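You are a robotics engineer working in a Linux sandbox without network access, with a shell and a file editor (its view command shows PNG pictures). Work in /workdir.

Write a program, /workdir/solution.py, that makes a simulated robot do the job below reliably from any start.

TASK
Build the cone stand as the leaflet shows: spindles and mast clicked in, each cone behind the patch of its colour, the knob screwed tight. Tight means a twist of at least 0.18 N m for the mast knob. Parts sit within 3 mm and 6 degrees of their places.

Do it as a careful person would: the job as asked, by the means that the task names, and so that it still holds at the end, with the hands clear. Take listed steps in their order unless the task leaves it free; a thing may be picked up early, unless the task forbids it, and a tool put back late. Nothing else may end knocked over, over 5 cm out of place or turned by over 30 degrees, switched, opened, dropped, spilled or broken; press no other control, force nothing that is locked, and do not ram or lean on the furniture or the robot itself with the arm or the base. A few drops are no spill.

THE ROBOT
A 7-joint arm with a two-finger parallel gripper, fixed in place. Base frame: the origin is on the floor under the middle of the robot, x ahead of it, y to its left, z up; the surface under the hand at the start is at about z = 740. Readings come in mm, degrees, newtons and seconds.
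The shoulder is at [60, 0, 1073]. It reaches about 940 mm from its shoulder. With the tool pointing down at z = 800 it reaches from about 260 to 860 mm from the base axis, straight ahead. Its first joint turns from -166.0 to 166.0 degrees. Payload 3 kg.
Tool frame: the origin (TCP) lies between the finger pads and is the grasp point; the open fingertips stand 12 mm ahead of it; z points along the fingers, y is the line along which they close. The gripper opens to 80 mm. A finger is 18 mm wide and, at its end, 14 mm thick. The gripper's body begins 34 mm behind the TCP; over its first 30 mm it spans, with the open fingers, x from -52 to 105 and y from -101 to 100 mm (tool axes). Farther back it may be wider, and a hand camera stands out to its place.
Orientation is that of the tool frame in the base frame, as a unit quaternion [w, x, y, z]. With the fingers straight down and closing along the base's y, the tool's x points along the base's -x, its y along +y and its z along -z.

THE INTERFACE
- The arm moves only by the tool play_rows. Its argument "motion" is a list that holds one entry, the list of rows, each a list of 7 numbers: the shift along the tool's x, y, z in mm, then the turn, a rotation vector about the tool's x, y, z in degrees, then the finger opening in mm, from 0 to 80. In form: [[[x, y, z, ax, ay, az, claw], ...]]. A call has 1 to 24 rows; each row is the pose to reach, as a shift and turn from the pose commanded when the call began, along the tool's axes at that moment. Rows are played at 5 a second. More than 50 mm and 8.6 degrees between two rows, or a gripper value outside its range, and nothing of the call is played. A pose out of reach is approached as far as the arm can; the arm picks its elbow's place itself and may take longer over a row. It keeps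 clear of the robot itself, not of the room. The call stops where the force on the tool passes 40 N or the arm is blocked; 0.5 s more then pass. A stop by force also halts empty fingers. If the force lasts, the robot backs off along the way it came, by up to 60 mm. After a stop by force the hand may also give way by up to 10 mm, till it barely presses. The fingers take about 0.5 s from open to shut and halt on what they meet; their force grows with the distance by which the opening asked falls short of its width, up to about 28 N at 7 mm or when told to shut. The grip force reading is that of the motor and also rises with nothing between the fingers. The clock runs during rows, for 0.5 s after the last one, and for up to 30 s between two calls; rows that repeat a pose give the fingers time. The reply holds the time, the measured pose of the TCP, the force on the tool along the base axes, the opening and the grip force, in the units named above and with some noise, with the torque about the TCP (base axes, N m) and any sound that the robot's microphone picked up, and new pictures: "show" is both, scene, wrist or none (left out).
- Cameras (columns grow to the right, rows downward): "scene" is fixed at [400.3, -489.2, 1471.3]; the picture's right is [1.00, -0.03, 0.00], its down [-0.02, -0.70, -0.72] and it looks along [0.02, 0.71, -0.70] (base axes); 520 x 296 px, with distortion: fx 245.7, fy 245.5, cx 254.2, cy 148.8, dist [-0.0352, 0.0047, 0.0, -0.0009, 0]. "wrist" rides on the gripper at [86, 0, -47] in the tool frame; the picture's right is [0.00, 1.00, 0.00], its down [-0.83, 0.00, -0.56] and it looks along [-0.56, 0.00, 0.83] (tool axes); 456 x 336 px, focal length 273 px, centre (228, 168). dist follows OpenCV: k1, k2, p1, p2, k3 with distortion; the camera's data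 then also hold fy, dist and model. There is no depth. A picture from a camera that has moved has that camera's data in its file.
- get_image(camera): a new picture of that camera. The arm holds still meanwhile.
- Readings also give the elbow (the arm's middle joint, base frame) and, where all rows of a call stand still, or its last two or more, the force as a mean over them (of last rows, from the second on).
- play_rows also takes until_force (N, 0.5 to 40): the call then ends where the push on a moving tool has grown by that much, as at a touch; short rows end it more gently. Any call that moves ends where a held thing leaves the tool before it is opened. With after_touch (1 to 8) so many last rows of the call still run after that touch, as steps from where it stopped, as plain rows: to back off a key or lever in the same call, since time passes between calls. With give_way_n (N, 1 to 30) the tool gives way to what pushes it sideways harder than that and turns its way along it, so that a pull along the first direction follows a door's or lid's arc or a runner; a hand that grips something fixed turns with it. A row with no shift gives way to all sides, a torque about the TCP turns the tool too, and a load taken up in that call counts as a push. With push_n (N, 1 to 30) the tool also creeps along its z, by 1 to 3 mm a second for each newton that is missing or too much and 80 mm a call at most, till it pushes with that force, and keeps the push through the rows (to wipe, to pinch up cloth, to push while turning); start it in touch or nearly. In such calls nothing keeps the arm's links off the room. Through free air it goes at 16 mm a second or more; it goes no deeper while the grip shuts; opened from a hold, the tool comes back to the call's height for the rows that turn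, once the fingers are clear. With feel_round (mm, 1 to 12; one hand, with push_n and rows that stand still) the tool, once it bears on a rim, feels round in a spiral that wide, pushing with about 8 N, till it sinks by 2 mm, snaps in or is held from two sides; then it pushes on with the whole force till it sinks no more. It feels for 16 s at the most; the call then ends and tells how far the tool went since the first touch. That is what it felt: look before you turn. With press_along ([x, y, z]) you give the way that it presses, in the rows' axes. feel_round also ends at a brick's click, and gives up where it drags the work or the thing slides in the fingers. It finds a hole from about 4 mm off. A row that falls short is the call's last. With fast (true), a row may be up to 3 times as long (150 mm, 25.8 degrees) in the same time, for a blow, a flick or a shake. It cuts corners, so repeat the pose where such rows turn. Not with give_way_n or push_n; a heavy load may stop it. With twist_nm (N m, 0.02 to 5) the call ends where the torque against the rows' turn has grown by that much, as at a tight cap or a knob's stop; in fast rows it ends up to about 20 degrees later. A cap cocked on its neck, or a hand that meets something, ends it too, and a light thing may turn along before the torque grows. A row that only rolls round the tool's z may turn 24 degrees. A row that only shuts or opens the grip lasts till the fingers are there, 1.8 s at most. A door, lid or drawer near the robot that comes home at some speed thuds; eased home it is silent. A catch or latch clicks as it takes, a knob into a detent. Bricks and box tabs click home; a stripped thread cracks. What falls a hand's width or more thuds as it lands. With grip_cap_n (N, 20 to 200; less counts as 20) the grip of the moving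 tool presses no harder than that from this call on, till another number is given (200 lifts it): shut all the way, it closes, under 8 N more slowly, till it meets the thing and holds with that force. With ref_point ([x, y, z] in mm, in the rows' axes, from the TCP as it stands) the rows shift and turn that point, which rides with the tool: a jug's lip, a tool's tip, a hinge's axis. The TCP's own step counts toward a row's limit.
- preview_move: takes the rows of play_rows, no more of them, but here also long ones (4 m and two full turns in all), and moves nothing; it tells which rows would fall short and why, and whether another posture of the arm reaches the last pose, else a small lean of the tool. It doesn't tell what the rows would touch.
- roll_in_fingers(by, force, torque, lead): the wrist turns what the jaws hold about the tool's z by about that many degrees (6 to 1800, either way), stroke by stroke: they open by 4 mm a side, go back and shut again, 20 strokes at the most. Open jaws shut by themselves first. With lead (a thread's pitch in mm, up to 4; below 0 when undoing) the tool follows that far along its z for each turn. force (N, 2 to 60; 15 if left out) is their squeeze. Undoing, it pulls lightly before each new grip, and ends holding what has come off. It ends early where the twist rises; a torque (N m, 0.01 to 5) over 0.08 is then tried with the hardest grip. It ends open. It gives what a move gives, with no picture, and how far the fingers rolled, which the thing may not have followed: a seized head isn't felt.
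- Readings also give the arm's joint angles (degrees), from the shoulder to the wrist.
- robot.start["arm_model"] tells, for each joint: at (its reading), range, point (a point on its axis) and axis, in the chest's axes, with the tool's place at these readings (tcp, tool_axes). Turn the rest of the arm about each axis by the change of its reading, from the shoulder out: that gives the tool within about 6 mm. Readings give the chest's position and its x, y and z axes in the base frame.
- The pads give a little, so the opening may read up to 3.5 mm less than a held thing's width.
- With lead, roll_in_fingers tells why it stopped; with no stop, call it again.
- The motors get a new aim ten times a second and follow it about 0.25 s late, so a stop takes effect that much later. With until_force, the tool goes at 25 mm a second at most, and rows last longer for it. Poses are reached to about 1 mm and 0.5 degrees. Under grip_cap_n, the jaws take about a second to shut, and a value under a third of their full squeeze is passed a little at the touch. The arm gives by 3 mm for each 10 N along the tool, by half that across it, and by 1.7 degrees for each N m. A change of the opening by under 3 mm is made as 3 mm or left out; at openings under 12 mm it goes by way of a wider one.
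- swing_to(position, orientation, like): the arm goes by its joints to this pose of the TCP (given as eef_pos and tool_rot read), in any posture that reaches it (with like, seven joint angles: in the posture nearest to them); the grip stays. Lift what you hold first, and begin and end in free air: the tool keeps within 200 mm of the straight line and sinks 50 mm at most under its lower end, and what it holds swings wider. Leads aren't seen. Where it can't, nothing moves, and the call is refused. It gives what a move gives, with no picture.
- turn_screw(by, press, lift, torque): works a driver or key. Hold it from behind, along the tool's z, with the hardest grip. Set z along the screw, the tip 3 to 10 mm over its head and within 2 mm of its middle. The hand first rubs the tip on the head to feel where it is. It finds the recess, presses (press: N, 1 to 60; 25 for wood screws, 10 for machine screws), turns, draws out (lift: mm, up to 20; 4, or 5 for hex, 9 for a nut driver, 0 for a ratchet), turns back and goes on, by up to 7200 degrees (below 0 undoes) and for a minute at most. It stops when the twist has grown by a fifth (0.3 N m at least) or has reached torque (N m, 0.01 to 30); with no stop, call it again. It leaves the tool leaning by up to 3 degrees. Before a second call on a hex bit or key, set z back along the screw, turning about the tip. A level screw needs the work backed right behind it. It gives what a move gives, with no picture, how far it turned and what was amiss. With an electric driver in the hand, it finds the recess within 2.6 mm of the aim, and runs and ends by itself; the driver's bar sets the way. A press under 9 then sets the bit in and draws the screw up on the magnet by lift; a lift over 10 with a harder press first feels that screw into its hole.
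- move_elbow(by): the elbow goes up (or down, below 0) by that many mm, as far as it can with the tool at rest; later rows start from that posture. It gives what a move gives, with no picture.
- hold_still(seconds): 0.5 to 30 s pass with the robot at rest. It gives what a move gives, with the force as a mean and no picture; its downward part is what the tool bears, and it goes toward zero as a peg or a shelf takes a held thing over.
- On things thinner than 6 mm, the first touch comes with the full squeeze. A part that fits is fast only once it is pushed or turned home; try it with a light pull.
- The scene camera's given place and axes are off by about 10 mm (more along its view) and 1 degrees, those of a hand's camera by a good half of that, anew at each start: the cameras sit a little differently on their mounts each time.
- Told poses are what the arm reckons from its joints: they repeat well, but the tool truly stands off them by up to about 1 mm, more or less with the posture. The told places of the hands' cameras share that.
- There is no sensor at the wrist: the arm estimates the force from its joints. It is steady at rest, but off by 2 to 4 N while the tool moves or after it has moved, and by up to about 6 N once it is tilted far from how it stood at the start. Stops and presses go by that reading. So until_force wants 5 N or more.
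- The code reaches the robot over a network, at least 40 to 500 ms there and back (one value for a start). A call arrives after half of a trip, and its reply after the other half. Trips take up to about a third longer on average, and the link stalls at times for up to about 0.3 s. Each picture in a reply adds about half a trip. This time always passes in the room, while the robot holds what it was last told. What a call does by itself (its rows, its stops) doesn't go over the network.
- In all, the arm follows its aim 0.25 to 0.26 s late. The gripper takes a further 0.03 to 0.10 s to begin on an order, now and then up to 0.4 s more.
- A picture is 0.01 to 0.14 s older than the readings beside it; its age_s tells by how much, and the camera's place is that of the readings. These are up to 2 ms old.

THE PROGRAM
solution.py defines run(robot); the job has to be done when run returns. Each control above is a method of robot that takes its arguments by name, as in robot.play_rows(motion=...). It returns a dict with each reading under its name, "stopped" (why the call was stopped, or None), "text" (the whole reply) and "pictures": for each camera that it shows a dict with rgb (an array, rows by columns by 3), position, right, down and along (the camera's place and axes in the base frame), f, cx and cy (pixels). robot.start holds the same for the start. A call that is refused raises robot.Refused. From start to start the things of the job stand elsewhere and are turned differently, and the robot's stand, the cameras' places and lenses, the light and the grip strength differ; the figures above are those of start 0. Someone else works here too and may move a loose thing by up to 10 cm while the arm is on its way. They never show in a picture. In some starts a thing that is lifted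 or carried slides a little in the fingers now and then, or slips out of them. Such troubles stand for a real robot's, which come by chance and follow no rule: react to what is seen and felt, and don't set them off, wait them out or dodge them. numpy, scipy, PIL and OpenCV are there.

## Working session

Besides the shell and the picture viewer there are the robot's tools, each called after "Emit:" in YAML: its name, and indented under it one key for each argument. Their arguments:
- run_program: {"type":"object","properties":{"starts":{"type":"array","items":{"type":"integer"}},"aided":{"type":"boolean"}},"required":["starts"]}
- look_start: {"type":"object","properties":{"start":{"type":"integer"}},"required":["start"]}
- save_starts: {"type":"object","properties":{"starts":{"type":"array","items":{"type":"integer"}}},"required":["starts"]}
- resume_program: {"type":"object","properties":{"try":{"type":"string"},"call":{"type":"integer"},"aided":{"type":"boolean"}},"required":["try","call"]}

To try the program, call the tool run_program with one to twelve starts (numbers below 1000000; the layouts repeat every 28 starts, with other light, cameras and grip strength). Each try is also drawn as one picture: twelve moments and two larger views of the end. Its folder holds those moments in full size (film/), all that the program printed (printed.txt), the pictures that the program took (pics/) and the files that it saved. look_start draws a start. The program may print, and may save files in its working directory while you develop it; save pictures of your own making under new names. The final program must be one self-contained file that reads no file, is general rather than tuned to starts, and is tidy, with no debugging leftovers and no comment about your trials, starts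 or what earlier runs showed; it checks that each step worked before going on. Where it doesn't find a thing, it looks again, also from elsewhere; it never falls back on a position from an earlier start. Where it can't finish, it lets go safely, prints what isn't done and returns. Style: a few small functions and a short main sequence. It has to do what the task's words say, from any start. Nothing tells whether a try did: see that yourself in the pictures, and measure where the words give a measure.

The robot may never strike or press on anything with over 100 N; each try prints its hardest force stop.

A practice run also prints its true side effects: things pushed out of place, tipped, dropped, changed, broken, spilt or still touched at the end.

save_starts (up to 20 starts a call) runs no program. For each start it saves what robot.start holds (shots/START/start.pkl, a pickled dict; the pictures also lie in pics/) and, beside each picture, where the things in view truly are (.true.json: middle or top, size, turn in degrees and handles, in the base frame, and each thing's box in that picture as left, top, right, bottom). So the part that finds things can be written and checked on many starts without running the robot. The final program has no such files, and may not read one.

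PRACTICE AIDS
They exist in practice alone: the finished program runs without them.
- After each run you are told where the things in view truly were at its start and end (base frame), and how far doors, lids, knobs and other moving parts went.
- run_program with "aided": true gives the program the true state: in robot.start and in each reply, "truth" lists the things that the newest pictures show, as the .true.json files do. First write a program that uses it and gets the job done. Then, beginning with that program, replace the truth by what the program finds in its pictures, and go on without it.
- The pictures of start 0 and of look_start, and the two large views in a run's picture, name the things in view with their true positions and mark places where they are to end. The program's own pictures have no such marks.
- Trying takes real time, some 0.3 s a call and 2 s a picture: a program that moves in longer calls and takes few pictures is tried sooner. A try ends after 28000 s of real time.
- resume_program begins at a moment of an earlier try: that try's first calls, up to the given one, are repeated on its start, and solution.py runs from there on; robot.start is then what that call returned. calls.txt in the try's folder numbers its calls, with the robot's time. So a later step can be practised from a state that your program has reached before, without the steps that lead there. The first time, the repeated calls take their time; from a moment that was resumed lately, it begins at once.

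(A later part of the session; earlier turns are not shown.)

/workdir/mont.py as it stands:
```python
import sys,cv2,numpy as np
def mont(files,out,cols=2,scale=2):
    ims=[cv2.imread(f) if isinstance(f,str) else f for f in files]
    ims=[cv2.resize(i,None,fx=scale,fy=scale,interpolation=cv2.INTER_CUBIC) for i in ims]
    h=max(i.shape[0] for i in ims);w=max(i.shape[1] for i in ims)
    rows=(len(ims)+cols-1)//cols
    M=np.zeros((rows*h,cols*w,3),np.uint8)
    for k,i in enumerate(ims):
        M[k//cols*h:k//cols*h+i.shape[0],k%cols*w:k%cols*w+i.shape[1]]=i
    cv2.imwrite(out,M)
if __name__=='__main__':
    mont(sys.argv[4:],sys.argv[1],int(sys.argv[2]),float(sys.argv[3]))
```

View /workdir/v/a.png

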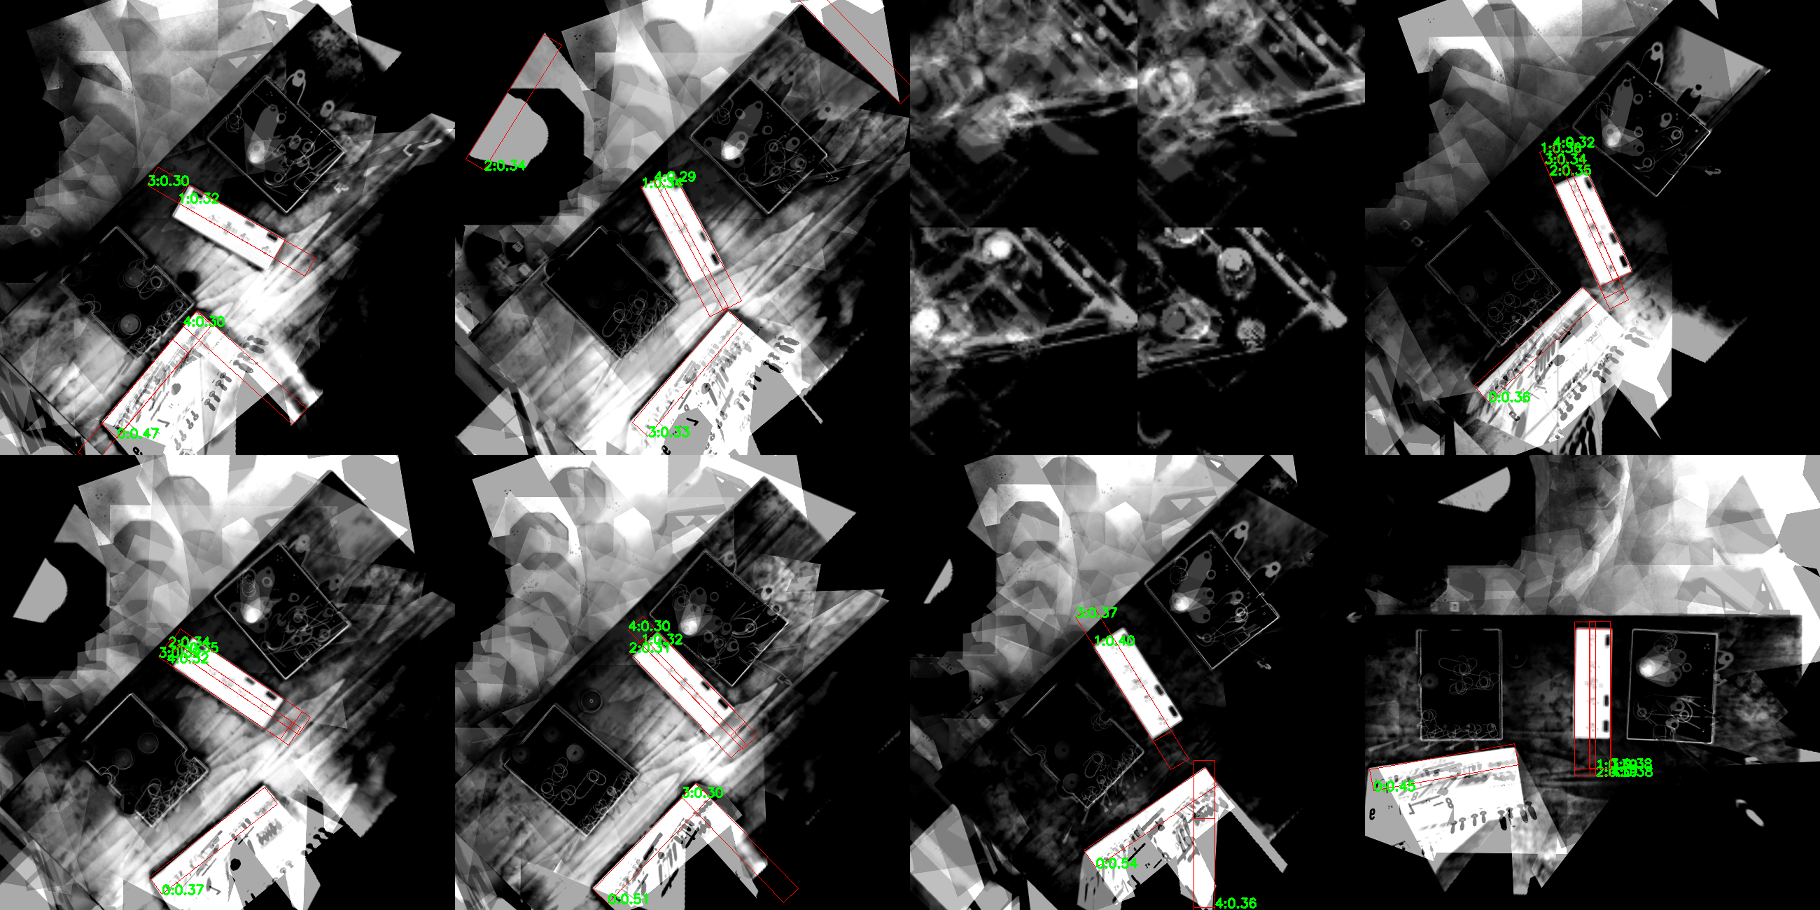

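```bash
cd /workdir && cat src/a_geometry.py src/b_parts.py
```

```text
"""Builds the cone stand: spindles, dishes, holders, cones, mast, guide bar and knob.

Every thing is a few simple solids. The hand camera finds it by colour and measures it by
fitting the solids' edges; the same solids keep the hand clear of it. Units: mm, degrees, N.
"""
from collections import namedtuple
from dataclasses import dataclass, replace
from functools import lru_cache

import cv2
import numpy as np
from scipy.spatial.transform import Rotation

UP = np.array([0., 0., 1.])
SHOULDER = np.array([60., 0., 1073.])
TABLE = 740.


class Trouble(Exception):
    """A step did not work; it may be tried again."""


# ---------------------------------------------------------------- frames

def frame(place=(0, 0, 0), turn=(0, 0, 0)):
    """A rigid frame from a place and a rotation vector."""
    result = np.eye(4)
    result[:3, :3] = cv2.Rodrigues(np.radians(np.array(turn, float)))[0]
    result[:3, 3] = place
    return result


def spin(angle):
    return frame(turn=(0, 0, angle))


def raised(pose, height):
    return frame(UP * height) @ pose


def to_world(pose, points):
    return np.asarray(points) @ pose[:3, :3].T + pose[:3, 3]


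def to_local(pose, points):
    return (np.asarray(points) - pose[:3, 3]) @ pose[:3, :3]


def length(vectors):
    return np.linalg.norm(vectors, axis=-1)


def heading(vector):
    return np.degrees(np.arctan2(vector[1], vector[0]))


def tilt_of(pose):
    """The angle between a frame's z and the vertical."""
    return np.degrees(np.arccos(np.clip(pose[2, 2], -1, 1)))


def hand_pose(place, yaw, tilt=0):
    """The tool pointing down, then leaning by tilt towards yaw, the way that its camera looks."""
    return frame(place, (0, 0, yaw)) @ frame(turn=(0, 180 - tilt, 0))


# ---------------------------------------------------------------- shapes

Solid = namedtuple('Solid', 'round low high a b x y')


def peg(low, high, radius, top_radius=None, x=0):
    return Solid(True, low, high, radius, top_radius or radius, x, 0)


def box(low, high, long, wide, x=0, y=0):
    return Solid(False, low, high, long / 2, wide / 2, x, y)


def distance(solids, points):
    """How far points lie outside the solids; negative inside."""
    nearest = np.full(points.shape[:-1], np.inf)
    for s in solids:
        x, y, z = abs(points[..., 0] - s.x), abs(points[..., 1] - s.y), points[..., 2]
        if s.round:
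            side = np.hypot(x, y) - s.a - (s.b - s.a) * np.clip((z - s.low) / (s.high - s.low), 0, 1)
        else:
            side = np.maximum(x - s.a, y - s.b)
        nearest = np.minimum(nearest, np.maximum(side, np.maximum(s.low - z, z - s.high)))
    return nearest


def rim(s, z, step):
    """Points round a solid at height z, about step apart, and the tangents there."""
    if s.round:
        radius = np.interp(z, (s.low, s.high), (s.a, s.b))
        angles = np.linspace(0, 2 * np.pi, 6 + int(2 * np.pi * radius / step), endpoint=False)
        way = np.c_[np.cos(angles), np.sin(angles), 0 * angles]
        return radius * way + (s.x, s.y, z), way[:, [1, 0, 2]] * (-1, 1, 0)
    ends = corners(s, z)
    return joined(segment(ends[k - 1], ends[k], step) for k in range(4))


def corners(s, z):
    return np.array([(s.x + i * s.a, s.y + j * s.b, z) for i, j in ((1, 1), (-1, 1), (-1, -1), (1, -1))])


def segment(start, end, step):
    count = 1 + int(length(end - start) / step)
    shares = (np.arange(count)[:, None] + .5) / count
    return start + shares * (end - start), np.tile((end - start) / length(end - start), (count, 1))


def joined(pieces):
    return tuple(np.concatenate(part) for part in zip(*pieces))


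def edges(s, eye, step):
    """The rims and the sides of a solid as seen from eye: points and tangents."""
    if s.round:
        towards = eye[:2] - (s.x, s.y)
        radius = s.a + (s.b - s.a) * (eye[2] - s.low) / (s.high - s.low)
        angles = np.radians(heading(towards)) + np.arccos(np.clip(radius / length(towards), -1, 1)) * np.array([-1, 1])
        way = np.c_[np.cos(angles), np.sin(angles), 0 * angles]
        sides = zip(s.a * way + (s.x, s.y, s.low), s.b * way + (s.x, s.y, s.high))
    else:
        sides = zip(corners(s, s.low), corners(s, s.high))
    return joined([rim(s, s.low, step), rim(s, s.high, step)] + [segment(a, b, step) for a, b in sides])


@lru_cache(maxsize=None)
def skin(solids, step=5):
    """Points all over the solids."""
    points = []
    for s in solids:
        points += [rim(s, z, step)[0] for z in np.linspace(s.low, s.high, 2 + int((s.high - s.low) / step))]
        xs, ys = (np.linspace(-half, half, 2 + int(2 * half / step)) for half in (s.b if s.round else s.a, s.b))
        top = np.array([(s.x + x, s.y + y, s.high) for x in xs for y in ys])
        points.append(top[distance([s], top) < .01])
    return np.concatenate(points)


# ---------------------------------------------------------------- the things

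@dataclass(frozen=True)
class Kind:
    name: str
    colour: object      # what the first solid looks like: 'thin', 'white', 'dark' or (hue, spread, least saturation)
    solids: tuple
    marks: tuple = ()   # holes and prints on faces that look up
    stand: tuple = ()   # the fixture in which it waits on its board
    repeat: int = 0     # the turn about its axis after which it is the same; 0 if round
    rests: tuple = (0,)  # the tilts at which it may lie
    grip: float = 0     # where it is held, above its foot
    width: float = 0    # how thick it is there


SLOTS = (-118, -48, 48, 118)
PATCHES = tuple(box(14, 14, 32, 14, x, -38.9) for x in SLOTS)
BASE = Kind('base', 'white', (box(0, 14, 300.5, 98.3), box(14, 39.6, 22.5, 22.5), *(peg(14, 29, 10.7, x=x) for x in SLOTS)),
            (box(39.7, 39.7, 12.7, 12.7), *(peg(29.2, 29.2, 4.2, x=x) for x in SLOTS), *PATCHES), repeat=360, grip=33, width=22.6)
SPINDLE = Kind('spindle', 'thin', (peg(0, 80, 4),), stand=(peg(0, 21, 10.9),), rests=(0, 90), grip=68, width=8)
DISH = Kind('dish', 'dark', (peg(0, 8.7, 28),), (peg(1.7, 1.7, 4.2),), grip=14, width=56)
HOLDER = Kind('holder', (16, 8, .5), (peg(0, 35, 14.5, 10.6),), (peg(35, 35, 4.4),), rests=(0, 96), grip=30, width=24)
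CONE = Kind('cone', None, (peg(13.7, 90, 25.7, 18.2), peg(0, 13.7, 21), peg(90, 100, 9.1)), (peg(100, 100, 6.9),),
            rests=(0, 95), grip=80, width=40)
MAST = Kind('mast', 'thin', (box(0, 165, 12.1, 12.1), box(165, 176.5, 7.8, 7.8), peg(176.5, 184.5, 2.5)),
            stand=(box(0, 28, 29.5, 29.5),), repeat=90, rests=(0, 90), grip=155, width=12)
BAR = Kind('guide bar', (178, 16, .35), (box(0, 12, 260, 18),),
           (box(12, 12, 9.1, 9.1), *(peg(12, 12, 5, x=x) for x in SLOTS)), repeat=180, grip=14, width=18)
KNOB = Kind('knob', (357, 9, .5), (peg(9.5, 19.7, 14.4), peg(0, 9.5, 9)), grip=19, width=29)
LEAFLET = Kind('leaflet', 'white', (box(0, 297, 3, 420),))
BOARD_HEIGHT = 8


class Thing:
    """A thing at a pose; its origin is the middle of its foot."""

    def __init__(self, kind, pose, in_stand=False):
        self.kind, self.pose, self.in_stand = kind, pose, in_stand

    @property
    def solids(self):
        return self.kind.solids + (self.kind.stand if self.in_stand else ())

    @property
    def middle(self):
        return to_world(self.pose, UP * max(s.high for s in self.solids) / 2)

    def points(self):
        return to_world(self.pose, skin(self.solids))

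    def distance(self, points):
        return distance(self.solids, to_local(self.pose, points))


def fingers(gap):
    """The two fingers at an opening, in the tool's frame."""
    return tuple(box(low, high, 18, thick, y=side * (gap + thick) / 2)
                 for side in (-1, 1) for low, high, thick in ((-8, 12.5, 14), (-34, -8, 26)))


PALM = (box(-100, -34, 64, 202), box(-100, -34, 158, 70, x=27), box(-260, -100, 110, 110))
```

```bash
cd /workdir && cat src/c_vision.py src/d_scene.py
```

```text
# ---------------------------------------------------------------- seeing

CELL = 2.
GAMMA = 2.2


class Camera:
    """What all pictures share: how the camera sits off its told mount, and its white."""

    def __init__(self):
        self.error = np.eye(4)
        self.white = np.ones(3, np.float32)


class View:
    """One picture of the hand camera."""

    def __init__(self, picture, camera, tool, gap):
        self.rgb, self.camera, self.tool, self.gap = picture['rgb'], camera, tool, gap
        self.image = self.rgb.astype(np.float32)
        self.told = frame(picture['position'])
        self.told[:3, :3] = Rotation.from_matrix(np.c_[picture['right'], picture['down'], picture['along']]).as_matrix()
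        self.f, self.centre = picture['f'], np.array([picture['cx'], picture['cy']]) - .5

    @property
    def pose(self):
        return self.told @ self.camera.error

    def project(self, points):
        seen = to_local(self.pose, points)
        return self.f * seen[..., :2] / np.maximum(seen[..., 2:], 1) + self.centre

    def free(self):
        """The pixels that the fingers leave free."""
        mask = np.zeros(self.rgb.shape[:2], np.uint8)
        mask[3:-3, 3:-3] = 1
        for s in fingers(self.gap):
            s = s._replace(a=s.a + 2, b=s.b + 1)
            ends = to_world(self.tool, np.r_[corners(s, s.low), corners(s, s.high + 2)])
            cv2.fillConvexPoly(mask, cv2.convexHull(self.project(ends).astype(np.int32)), 0)
        return mask

    def shows(self, points):
        return sample(self.free(), self.project(points)[None])[0] > 0

    def likeness(self, colour):
        """How much each pixel looks like the colour, from 0 to 1."""
        if colour == 'thin':
            ground = cv2.medianBlur(self.rgb, 31).astype(np.float32)
            return ramp(length(self.image - ground) / (length(ground) + 30), .08, .2)
        balanced = cv2.GaussianBlur(self.image, (0, 0), .8) / self.camera.white
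        hue, saturation, value = cv2.split(cv2.cvtColor(balanced, cv2.COLOR_RGB2HSV))
        value /= np.percentile(value[::4, ::4], 90)
        green = (balanced[..., 1] - balanced[..., 0]) / (balanced[..., 1] + 1)
        if colour == 'white':
            return ramp(saturation, .3, .2) * ramp(value, .45, .65) * ramp(green, .05, .02)
        if colour == 'dark':
            return ramp(saturation, .4, .25) * ramp(value, .7, .5)
        if colour == 'board':
            return ramp(green, .015, .04) * ramp(saturation, .35, .28) * ramp(value, .25, .4)
        middle, spread, least = colour
        return ramp(abs((hue - middle + 180) % 360 - 180), 1.5 * spread, .75 * spread) * ramp(saturation, least - .1, least + .05)


def ramp(values, nothing, full):
    return np.clip((values - nothing) / (full - nothing), 0, 1)


def sample(image, pixels, how=cv2.INTER_NEAREST):
    return cv2.remap(image, pixels.astype(np.float32), None, how)


def hidden(points, eye, things, start=.8):
    """Which points the things hide from eye."""
    way = (eye - points) / length(eye - points)[:, None]
    rays = points + way * (start + np.linspace(0, 1, 40) ** 1.7 * 180)[:, None, None]
    covered = np.zeros(len(points), bool)
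    for thing in things:
        if thing.distance(rays[::3, ::5]).min() < 25:
            covered |= (thing.distance(rays) < -.1).any(0)
    return covered


def outline(thing, view, others):
    """The edges of a thing that a view should show: points and tangents in the thing's frame."""
    eye = view.pose[:3, 3]
    local = to_local(thing.pose, eye)
    step = max(2.5, length(eye - thing.middle) / 70)
    pieces = [(edges(s, local, step * (1 + max(s.a, s.b) / 50)), .8) for s in thing.solids]
    pieces += [(rim(s, s.high, step), 10) for s in thing.kind.marks if local[2] > s.high + .25 * length(local)]
    points, tangents = joined(piece for piece, _ in pieces)
    start = np.concatenate([np.full(len(piece[0]), start) for piece, start in pieces])
    keep = view.shows(to_world(thing.pose, points))
    if keep.any():
        world = to_world(thing.pose, points[keep])
        world += (start[keep] - .8)[:, None] * (eye - world) / length(eye - world)[:, None]
        keep[keep] = ~hidden(world, eye, [thing, *others])
    return points[keep], tangents[keep]


def nearest_edges(view, points, tangents, span):
    """Looks across each model edge for the picture's edge: where it is, its normal, whether there is one."""
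    pixels = view.project(points)
    along = view.project(points + .1 * tangents) - pixels
    normals = along[:, ::-1] * (1, -1) / (length(along)[:, None] + 1e-9)
    steps = np.arange(-span - 1.5, span + 1.6, .25)
    profile = sample(view.image, pixels[:, None] + normals[:, None] * steps[:, None], cv2.INTER_CUBIC).clip(0)
    light = profile ** GAMMA
    slope, steps = length(light[:, 4:] - light[:, :-4]), steps[2:-2]
    slope /= GAMMA * (profile.mean((1, 2))[:, None] + 10) ** (GAMMA - 1)
    peak = slope >= cv2.dilate(slope, np.ones((1, 7)))
    best = np.argmax(peak * np.sqrt(slope) * np.exp(-(steps / span) ** 2) * (abs(steps) <= span), axis=1)
    strength = slope[np.arange(len(best)), best]
    weights = (abs(steps - steps[best, None]) <= 1) * np.maximum(slope - strength[:, None] / 2, 0) + 1e-9
    return pixels + normals * ((weights @ steps) / weights.sum(1))[:, None], normals, (strength > 8) & (best > 0)


def misfit(view, points, pixels, normals, axes):
    """Edge distances in pixels, and how they change as the thing moves about axes or the camera on its mount."""
    seen = to_local(view.pose, points)
    pull = view.f / seen[:, 2:] * np.c_[normals, -(normals * seen[:, :2]).sum(1) / seen[:, 2]]
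    push = pull @ view.pose[:3, :3].T @ axes[:3, :3]
    change = np.c_[push, np.radians(np.cross(to_local(axes, points), push)), -pull, -np.radians(np.cross(seen, pull))]
    return ((view.project(points) - pixels) * normals).sum(1), change


def fit(thing, views, others, doubt, spans=(5, 3, 2), axes=None, mount=(0,) * 6):
    """Moves a thing onto its edges in the views; returns the share of its edges that are then met.

    doubt says how far it may be off along and about axes (upright ones at its middle if left out),
    mount the same for the camera on its mount.
    """
    axes = frame(thing.middle) if axes is None else axes
    start, camera = np.linalg.inv(axes) @ thing.pose, views[0].camera
    error, scale, moved = camera.error, np.r_[doubt, mount], np.zeros(12)
    others = [other for other in others if other is not thing]
    views = [view for view in views if view.shows(thing.points()[::7]).mean() > .15]
    for stage, span in enumerate(spans):
        if stage in (0, len(spans) - 1):
            models = [(view, *outline(thing, view, others)) for view in views]
            models = [model for model in models if len(model[1]) > 7]
        if not models:
            return 0
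        found = [nearest_edges(view, to_world(thing.pose, points), tangents @ thing.pose[:3, :3].T, span)
                 for view, points, tangents in models]
        there = np.concatenate([edge[2] for edge in found])
        for _ in range(4):
            off, change = joined(misfit(view, to_world(thing.pose, points), *edge[:2], axes)
                                 for (view, points, _), edge in zip(models, found))
            weights, change = there / (1 + (off / (span / 4)) ** 2) / 2, change * scale
            moved -= np.linalg.solve(change.T * weights @ change + np.eye(12), change.T @ (weights * off) + moved)
            shifts = (moved * scale).reshape(4, 3)
            thing.pose, camera.error = axes @ frame(*shifts[:2]) @ start, error @ frame(*shifts[2:])
    leeway = np.concatenate([np.full(len(points), .5 + .35 * view.f / length(view.pose[:3, 3] - thing.middle))
                             for view, points, _ in models])
    return np.sum(there & (abs(off) < leeway)) / (len(off) + 8)


class Tally:
    """What the views agree on: how much each place over a square of the table looks like a colour."""

    def __init__(self, views, colour, centre, radius):
        self.views, self.corner, self.size = views, np.asarray(centre)[:2] - radius, int(2 * radius / CELL)
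        self.maps = [np.dstack([view.likeness(colour), np.ones_like(view.image[..., 0])]) * view.free()[..., None]
                     for view in views]

    def level(self, z):
        total = np.zeros((self.size, self.size, 2), np.float32)
        for view, both in zip(self.views, self.maps):
            lens = np.array([[view.f, 0, view.centre[0]], [0, view.f, view.centre[1]], [0, 0, 1]])
            plane = np.array([[CELL, 0, self.corner[0]], [0, CELL, self.corner[1]], [0, 0, z], [0, 0, 1]])
            total += cv2.warpPerspective(both, lens @ np.linalg.inv(view.pose)[:3] @ plane, total.shape[:2],
                                         flags=cv2.INTER_LINEAR | cv2.WARP_INVERSE_MAP)
        return total[..., 0] / np.maximum(total[..., 1], 1.5)

    def guesses(self, kind, tilt, ground, most):
        """The likeliest poses of a thing that lies at this tilt."""
        body = kind.solids[:1]
        rest = frame(turn=(0, tilt, 0))
        rest[:3, 3] -= to_world(rest, skin(body)).mean(0) * (1, 1, 0)
        rest[2, 3] += ground - to_world(rest, skin(kind.solids))[:, 2].min()
        points = to_world(rest, skin(body))
        heights = np.interp((.3, .6, .9), (0, 1), (points[:, 2].min(), points[:, 2].max()))
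        levels = [self.level(z) for z in heights]
        radius = length(points[:, :2]).max()
        cells = np.arange(-int(radius / CELL) - 7, int(radius / CELL) + 8) * CELL
        grid = np.stack(np.meshgrid(cells, cells, heights), -1)
        yaws = np.arange(0, 180, np.clip(600 / radius, 4, 15)) if tilt or radius > 50 else [0]
        best, best_yaw = np.zeros_like(levels[0]), np.zeros_like(levels[0])
        for yaw in yaws:
            outside = distance(body, to_local(spin(yaw) @ rest, grid))
            inner, ring = outside < 0, (outside > 4) & (outside < 12)
            kernel = (inner / inner.sum() - ring / ring.sum()).astype(np.float32)
            score = sum(cv2.filter2D(level, -1, kernel[..., k]) for k, level in enumerate(levels))
            best_yaw[score > best], best = yaw, np.maximum(best, score)
        peaks = np.argwhere((best > .2) & (best == cv2.dilate(best, np.ones((15, 15)))))
        for row, column in sorted(peaks, key=lambda peak: -best[tuple(peak)])[:most]:
            place = np.r_[self.corner + CELL * np.array([column, row]), 0]
            turns = (0, 180) if tilt or kind.repeat == 360 else (0, 30, 60) if kind.repeat == 90 else (0,)
            for turn in turns:
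                yield best[row, column], frame(place, (0, 0, best_yaw[row, column] + turn)) @ rest


class Scene:
    """What is known to be on the table."""

    def __init__(self):
        self.camera = Camera()
        self.base, self.table = None, TABLE
        self.boards, self.fixed, self.loose = [], [], []
        self.mounted = []  # pairs of a part and its pose on the base

    def things(self, without=None):
        """Everything that stands higher than the boards."""
        for part, seat in self.mounted:
            part.pose = self.base.pose @ seat
        everything = [self.base, *self.fixed, *self.loose, *(part for part, _ in self.mounted)]
        return [thing for thing in everything if thing is not None and thing is not without]

    def find_base(self, views, centre, radius, mount=(0,) * 6):
        """Finds the plate by its outline, then which way round it stands."""
        plate = replace(BASE, solids=BASE.solids[:1], marks=(), repeat=180)
        error, doubt = self.camera.error, (10, 10, 5, 0, 0, 5)
        for _, pose in Tally(views, 'white', centre, radius).guesses(plate, 0, self.table, 3):
            rough = Thing(plate, pose)
            fit(rough, views, [], doubt, (20, 14, 10, 7, 5), mount=mount)
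            ways = [Thing(BASE, rough.pose @ spin(turn)) for turn in (0, 180)]
            quality, base = max(((fit(way, views, [], doubt), way) for way in ways), key=lambda pair: pair[0])
            if quality > .45:
                return base
            self.camera.error = error
        raise Trouble('the base is not in sight')

    def colour_at(self, views, spots):
        """The usual colour of spots on the base, with its brightest channel at one."""
        spots = to_world(self.base.pose, spots)
        colours = np.concatenate([sample(view.image, view.project(spots)[None])[0][view.shows(spots)] for view in views])
        colours = colours[colours.max(1) <= max(250, np.percentile(colours.max(1), 20))]
        return np.median(colours / colours.max(1, keepdims=True), axis=0)

    def learn_colours(self, views):
        """Takes white from the base; returns the kind of cone that belongs behind each patch."""
        self.camera.white = self.colour_at(views, [(x, y, 14) for x in range(-130, 131, 20) for y in (-22, 25, 38)])
        cones = {}
        for patch in PATCHES:
            colour = self.colour_at(views, [(patch.x + x, patch.y, 14) for x in (-9, 0, 9)]) / self.camera.white
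            hue, saturation, _ = cv2.cvtColor(colour[None, None], cv2.COLOR_RGB2HSV)[0, 0]
            cones[patch.x] = replace(CONE, colour=(hue + 3, 12, .3) if saturation > .15 else 'white')
        return cones

    def find_boards(self, views, radius):
        tally = Tally(views, 'board', self.base.middle, radius)
        green = (tally.level(self.table + BOARD_HEIGHT) > .4).astype(np.uint8)
        green = cv2.morphologyEx(green, cv2.MORPH_OPEN, np.ones((4, 4)))
        for contour in cv2.findContours(green, cv2.RETR_EXTERNAL, cv2.CHAIN_APPROX_NONE)[0]:
            middle, size, yaw = cv2.minAreaRect(contour)
            if cv2.contourArea(contour) * CELL ** 2 > 15000:
                kind = Kind('board', 'board', (box(0, BOARD_HEIGHT, *(CELL * np.array(size))),))
                self.boards.append(Thing(kind, frame((*(tally.corner + CELL * np.array(middle)), self.table), (0, 0, yaw))))

    def find_leaflet(self, views, radius):
        """Finds the leaflet, which leans back from its white foot, so that the hand can keep off it."""
        foot = replace(LEAFLET, solids=(box(0, 4, 60, 420),), repeat=360)
        tried = []
        for _, pose in Tally(views, 'white', self.base.middle, radius).guesses(foot, 0, self.table, 5):
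            leaflet = Thing(LEAFLET, pose @ frame((-30, 0, 0), (0, 30, 0)))
            tried.append((fit(leaflet, views, [], (20, 20, 0, 0, 0, 5), (20, 14, 10, 6, 4)), leaflet))
        self.fixed += [leaflet for quality, leaflet in sorted(tried, key=lambda pair: -pair[0])[:1] if quality > .15]
        return [round(t[0],2) for t in tried]

    def measure(self, thing, views):
        """Fits a loose thing; if it lies about level, it is put on the table or a board."""
        others = self.things(thing)
        lean = 15 if thing.kind is DISH else 0 if thing.in_stand else 4
        fit(thing, views, others, (8, 8, 3, 0, 0, 15), (10, 7, 5))
        fit(thing, views, others, (4, 4, 4, lean, lean, 10), (4, 3, 2))
        tilt, axis = tilt_of(thing.pose), np.cross(UP, thing.pose[:3, 2])
        rest = min(thing.kind.rests, key=lambda rest: abs(rest - tilt))
        if abs(rest - tilt) > 6:
            return fit(thing, views, others, (3, 3, 3, 5, 5, 5), (3, 2))
        middle = frame(thing.middle)
        thing.pose = middle @ frame(turn=axis / (length(axis) + 1e-9) * (rest - tilt)) @ np.linalg.inv(middle) @ thing.pose
        height = thing.points()[:, 2].min() - self.table
        thing.pose = raised(thing.pose, min((-height, BOARD_HEIGHT - height), key=abs))
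        return fit(thing, views, others, (3, 3, .3, 0, 0, 5), (3, 2))

    def find(self, kind, views, centre, radius, count):
        """Adds up to count things of a kind that the views show and that are not yet known."""
        tally, tried = Tally(views, kind.colour, centre, radius), []
        for tilt in kind.rests:
            for vote, pose in tally.guesses(kind, tilt, self.table + BOARD_HEIGHT - 1, count + 6):
                thing = Thing(kind, pose, in_stand=bool(kind.stand) and not tilt)
                if not any(overlap(thing, other) for other in self.things()):
                    thing.quality, thing.vote = self.measure(thing, views), vote
                    tried.append(thing)
            if sum(thing.quality > .7 for thing in tried) >= count:
                break
        found = []
        self.tried = tried
        for thing in sorted(tried, key=lambda thing: -thing.quality - thing.vote / 2):
            if len(found) < count and thing.quality > .45 and not any(overlap(thing, other) for other in self.things()):
                found.append(thing)
                self.loose.append(thing)
        return found


def overlap(one, other):
    """Whether two things take up the same place."""
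    return min(other.distance(one.middle), one.distance(other.middle)) < 3 or (other.distance(one.points()) < -2).mean() > .1
```

```bash
cd /workdir && cat off.py t1.py t5.py && cat solution.py && ls runs
```

```text
import pickle,glob,sys,time
exec(''.join(open(f).read() for f in sorted(glob.glob('src/[abcd]_*.py'))))
from mont import mont
np.set_printoptions(precision=2,suppress=True,linewidth=200)
def tool_of(l):
    T=frame(l['eef_pos']); T[:3,:3]=Rotation.from_quat(np.roll(l['tool_rot'],-1)).as_matrix(); return T
def load(f):
    L=pickle.load(open(f,'rb')); cam=Camera(); T={}
    for n,r,l in L:
        for t in r.get('truth',[]): T[(t['name'],tuple(t['centre']))]=t
    return cam,{n:View(r['pictures']['wrist'],cam,tool_of(l),l['finger_gap']) for n,r,l in L},list(T.values())
def draw(v,things,others=(),sc=2):
    im=cv2.resize(v.rgb[:,:,::-1],None,fx=sc,fy=sc,interpolation=cv2.INTER_CUBIC)
    for c in cv2.findContours(v.free(),cv2.RETR_LIST,cv2.CHAIN_APPROX_SIMPLE)[0]: cv2.polylines(im,[c*sc],True,(255,255,0))
    for t in things:
        P=outline(t,v,[o for o in others if o is not t])[0]
        for u in v.project(to_world(t.pose,P)): cv2.circle(im,tuple(int(round(a)) for a in (u+.5)*sc-.5),1,(0,255,0),-1)
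    return im
def crop(v,t,others=(),size=400,both=True):
    u=v.project(t.points()); c=(u.min(0)+u.max(0))/2; h=max((u.max(0)-u.min(0)).max()/2*1.25,12); sc=size/2/h
    M=np.array([[sc,0,size/2-c[0]*sc],[0,sc,size/2-c[1]*sc]]); im=cv2.warpAffine(v.rgb[:,:,::-1],M,(size,size),flags=cv2.INTER_CUBIC)
    P,Tn=outline(t,v,[o for o in others if o is not t])
    if len(P):
        P=to_world(t.pose,P); e,n,ok=nearest_edges(v,P,Tn@t.pose[:3,:3].T,2)
        for u,k,o in zip(v.project(P),e,ok): cv2.circle(im,tuple(int(round(a)) for a in M@[*u,1]),1,(0,255,0) if o and length(u-k)<1 else (0,0,255),-1)
    return im
from off import *
PLATE=replace(BASE,solids=BASE.solids[:1],marks=())
def calib(cam,S,C):
    G=list(Tally(S,'white',(400,300),700).guesses(BASE,0,TABLE,1))
    b=Thing(PLATE,G[0][1]); q0=fit(b,S+C,[],(10,10,5,0,0,5),(20,14,10,7,5),mount=(6,6,6,1,1,1))
    B=[Thing(BASE,b.pose@spin(a)) for a in(0,180)]; Q=[fit(x,S+C,[],(3,3,3,0,0,2)) for x in B]
    b=B[np.argmax(Q)]; q=fit(b,S+C,[],(10,10,5,0,0,5),(5,3,2,2),mount=(6,6,6,1,1,1))
    return b,np.r_[q0,Q,q]
if __name__=='__main__':
  out={}
  for f in sorted(glob.glob('runs/011_start*/log.pkl')):
    cam,W,T=load(f); S=[v for n,v in W.items() if n[0]=='s']; C=[v for n,v in W.items() if n[0]=='c'];N=[v for n,v in W.items() if n[0]=='n']
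    b,q=calib(cam,S,C)
    t=[t for t in T if 'base' in t['name']][0]
    for k in range(2):
        print(f[9:-8],q,b.pose[:3,3],heading(b.pose[:,0]).round(2),t['centre'],t['yaw'],cam.error[:3,3],Rotation.from_matrix(cam.error[:3,:3]).as_rotvec(degrees=True))
        o=''
        for n,v in W.items():
            if n[0] in 'cn':
                c=Thing(BASE,b.pose); q=fit(c,[v],[],(5,5,1,0,0,3)); o+=f' {n}:{q:.2f}{(c.pose-b.pose)[:3,3].round(1)}'
        print('  ',o)
        q=fit(b,S+C+N,[],(10,10,5,0,0,5),(3,2,2),mount=(6,6,6,1,1,1)).round(2)
    out[f]=(b.pose,cam.error)
  pickle.dump(out,open('cal011.pkl','wb'))
from off import *
CAL=pickle.load(open('cal011.pkl','rb'))
NM={'dish':'cone dish','holder':'cone holder','cone':'overlock cone','spindle':'spindle','mast':'square mast','guide bar':'thread guide bar','knob':'mast knob'}
ims=[]
for f in sorted(CAL)[int(sys.argv[1]):int(sys.argv[2])]:
    cam,W,T=load(f); sc=Scene(); sc.camera=cam; cam.error=CAL[f][1]; sc.base=Thing(BASE,CAL[f][0]); sc.table=sc.base.pose[2,3]
    S=[v for n,v in W.items() if n[0] in 'sc']
    t0=time.time(); cones=sc.learn_colours(list(W.values())); print(f,cam.white,[np.round(c.colour[0]) if c.colour!='white' else 'w' for c in cones.values()])
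    sc.find_boards(S,650); print('  boards',[(b.pose[:2,3].round(),round(2*b.solids[0].a),round(2*b.solids[0].b)) for b in sc.boards],np.array(sc.find_leaflet(S,650)),[l.pose[:2,3].round() for l in sc.fixed],round(time.time()-t0,1))
    for kind,n in [(c,1) for c in cones.values()]+[(MAST,1),(HOLDER,4),(SPINDLE,4),(DISH,4),(BAR,1),(KNOB,1)]:
        t0=time.time(); F=sc.find(kind,S,sc.base.middle,600,n); o=''
        for t in F:
            tt=[x for x in T if x['name']==NM[kind.name]]
            x=min(tt,key=lambda x:length(x['centre']-t.middle)) if tt else None
            d=t.middle-x['centre'] if x else None
            o+=f" q{t.quality:.2f} v{t.vote:.2f} "+(f"{d.round().astype(int)} T{tilt_of(t.pose):.0f}/{x['tilt']}" if x and length(d)<30 else f'?{t.middle.round().astype(int)} T{tilt_of(t.pose):.0f}')+';'
        rej=sorted([(round(float(t.quality),2),round(float(t.vote),2)) for t in sc.tried if t not in F and not any(overlap(t,u) for u in F)])[-1:]
        print(f'  {kind.name} {len(F)}/{n}',o,'rej',rej,round(time.time()-t0,1))
    M=np.full((650,650,3),255,np.uint8)
    for t in sc.boards+sc.things():
        for p in t.points(): cv2.circle(M,(int((p[0]-sc.base.middle[0])/2+325),int(325-(p[1]-sc.base.middle[1])/2)),1,(200,255,200) if t in sc.boards else (int(p[2]-740),0,0),-1)
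    ims.append(M)
mont(ims,f'v/a{sys.argv[1]}.png',4,.7)
import pickle
import numpy as np
from scipy.spatial.transform import Rotation
UP=np.array([0,0,1.]); SHOULDER=np.array([60,0,1073.])
def frame(place=(0,0,0),turn=(0,0,0)):
    r=np.eye(4); r[:3,:3]=Rotation.from_rotvec(turn,degrees=True).as_matrix(); r[:3,3]=place; return r
def hand(place,yaw,tilt=0): return frame(place,(0,0,yaw))@frame(turn=(0,180-tilt,0))
def bearing(p): return np.degrees(np.arctan2(p[1],p[0]-60))
def split(T):
    ax=np.cross(-UP,T[:3,2]); n=np.linalg.norm(ax); lean=ax/max(n,1e-9)*np.degrees(np.arctan2(n,-T[2,2]))
    y=frame(turn=-lean)[:3,:3]@T[:3,1]; az=bearing(T[:3,3])
    return np.r_[T[:3,3],az+(np.degrees(np.arctan2(-y[0],y[1]))-az+135)%360-135,lean[:2]]
def join(v): return frame(v[:3],(v[4],v[5],0))@hand((0,0,0),v[3])
class Arm:
    def __init__(s,r): s.r=r; s.take(r.start); s.log=[]
    def take(s,r):
        s.last=r; s.T=np.eye(4); s.T[:3,:3]=Rotation.from_quat(np.roll(r['tool_rot'],-1)).as_matrix(); s.T[:3,3]=r['eef_pos']
    def go(s,T,g=80):
        a,b=split(s.T),split(T); n=int(max(np.linalg.norm((b-a)[:3])/45,np.linalg.norm((b-a)[3:])/6.5))+1
        P=[join(a+(b-a)*k/n) for k in range(1,n+1)]
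        for i in range(0,n,20):
            rows=[np.linalg.inv(s.T)@p for p in P[i:i+20]]
            s.take(s.r.play_rows(motion=[[[*map(float,r[:3,3]),*map(float,Rotation.from_matrix(r[:3,:3]).as_rotvec(degrees=True)),g] for r in rows]]))
        e=np.linalg.norm(s.T[:3,3]-T[:3,3])
        if e>3 or s.last['stopped']: print('short',round(e),s.last['stopped'],s.last['joint angles'])
    def pic(s,n):
        s.log.append((n,s.r.get_image(camera='wrist'),s.last))
def look(spot,h,yaw):
    T=hand((0,0,0),yaw,-34.2); T[:3,3]=spot+UP*h-T[:3,:3]@[86,0,-48]; return T
def run(robot):
    a=Arm(robot); T=a.T.copy(); T[2,3]=1060; a.go(T)
    for k,az in enumerate(range(120,-31,-10)):
        r=(520,750)[k%2]; a.go(look(np.array([60+r*np.cos(np.radians(az)),r*np.sin(np.radians(az)),740]),395,az+90)); a.pic(f's{k}')
    B=[t for l in a.log for t in l[1]['truth'] if 'base' in t['name']][0]; c=np.array(B['centre'],float); az=bearing(c); r=np.hypot(c[0]-60,c[1])
    p=SHOULDER+(c-SHOULDER)*min(1,740/r); p[2]=1025
    for y in (180,90,0,-90): a.go(hand(p,az+y)); a.pic(f'c{y}')
    a.go(look(np.r_[p[:2],740],380,az-90)); a.pic('ct')
    a.go(hand(p,az)); p[2]=870
    for y in (0,90,180): a.go(hand(p,az+y)); a.pic(f'n{y}')
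    a.go(hand(p,az+180,-30)); a.pic('nt')
    p[2]=1000; a.go(hand(p,az+180))
    pickle.dump(a.log,open('log.pkl','wb'))
002_start1
004_start0
005_start1
006_start1
007_start1
008_start1
009_start1
010_start1
011_start14
011_start16
011_start17
011_start20
011_start22
011_start4
011_start7
011_start8
```

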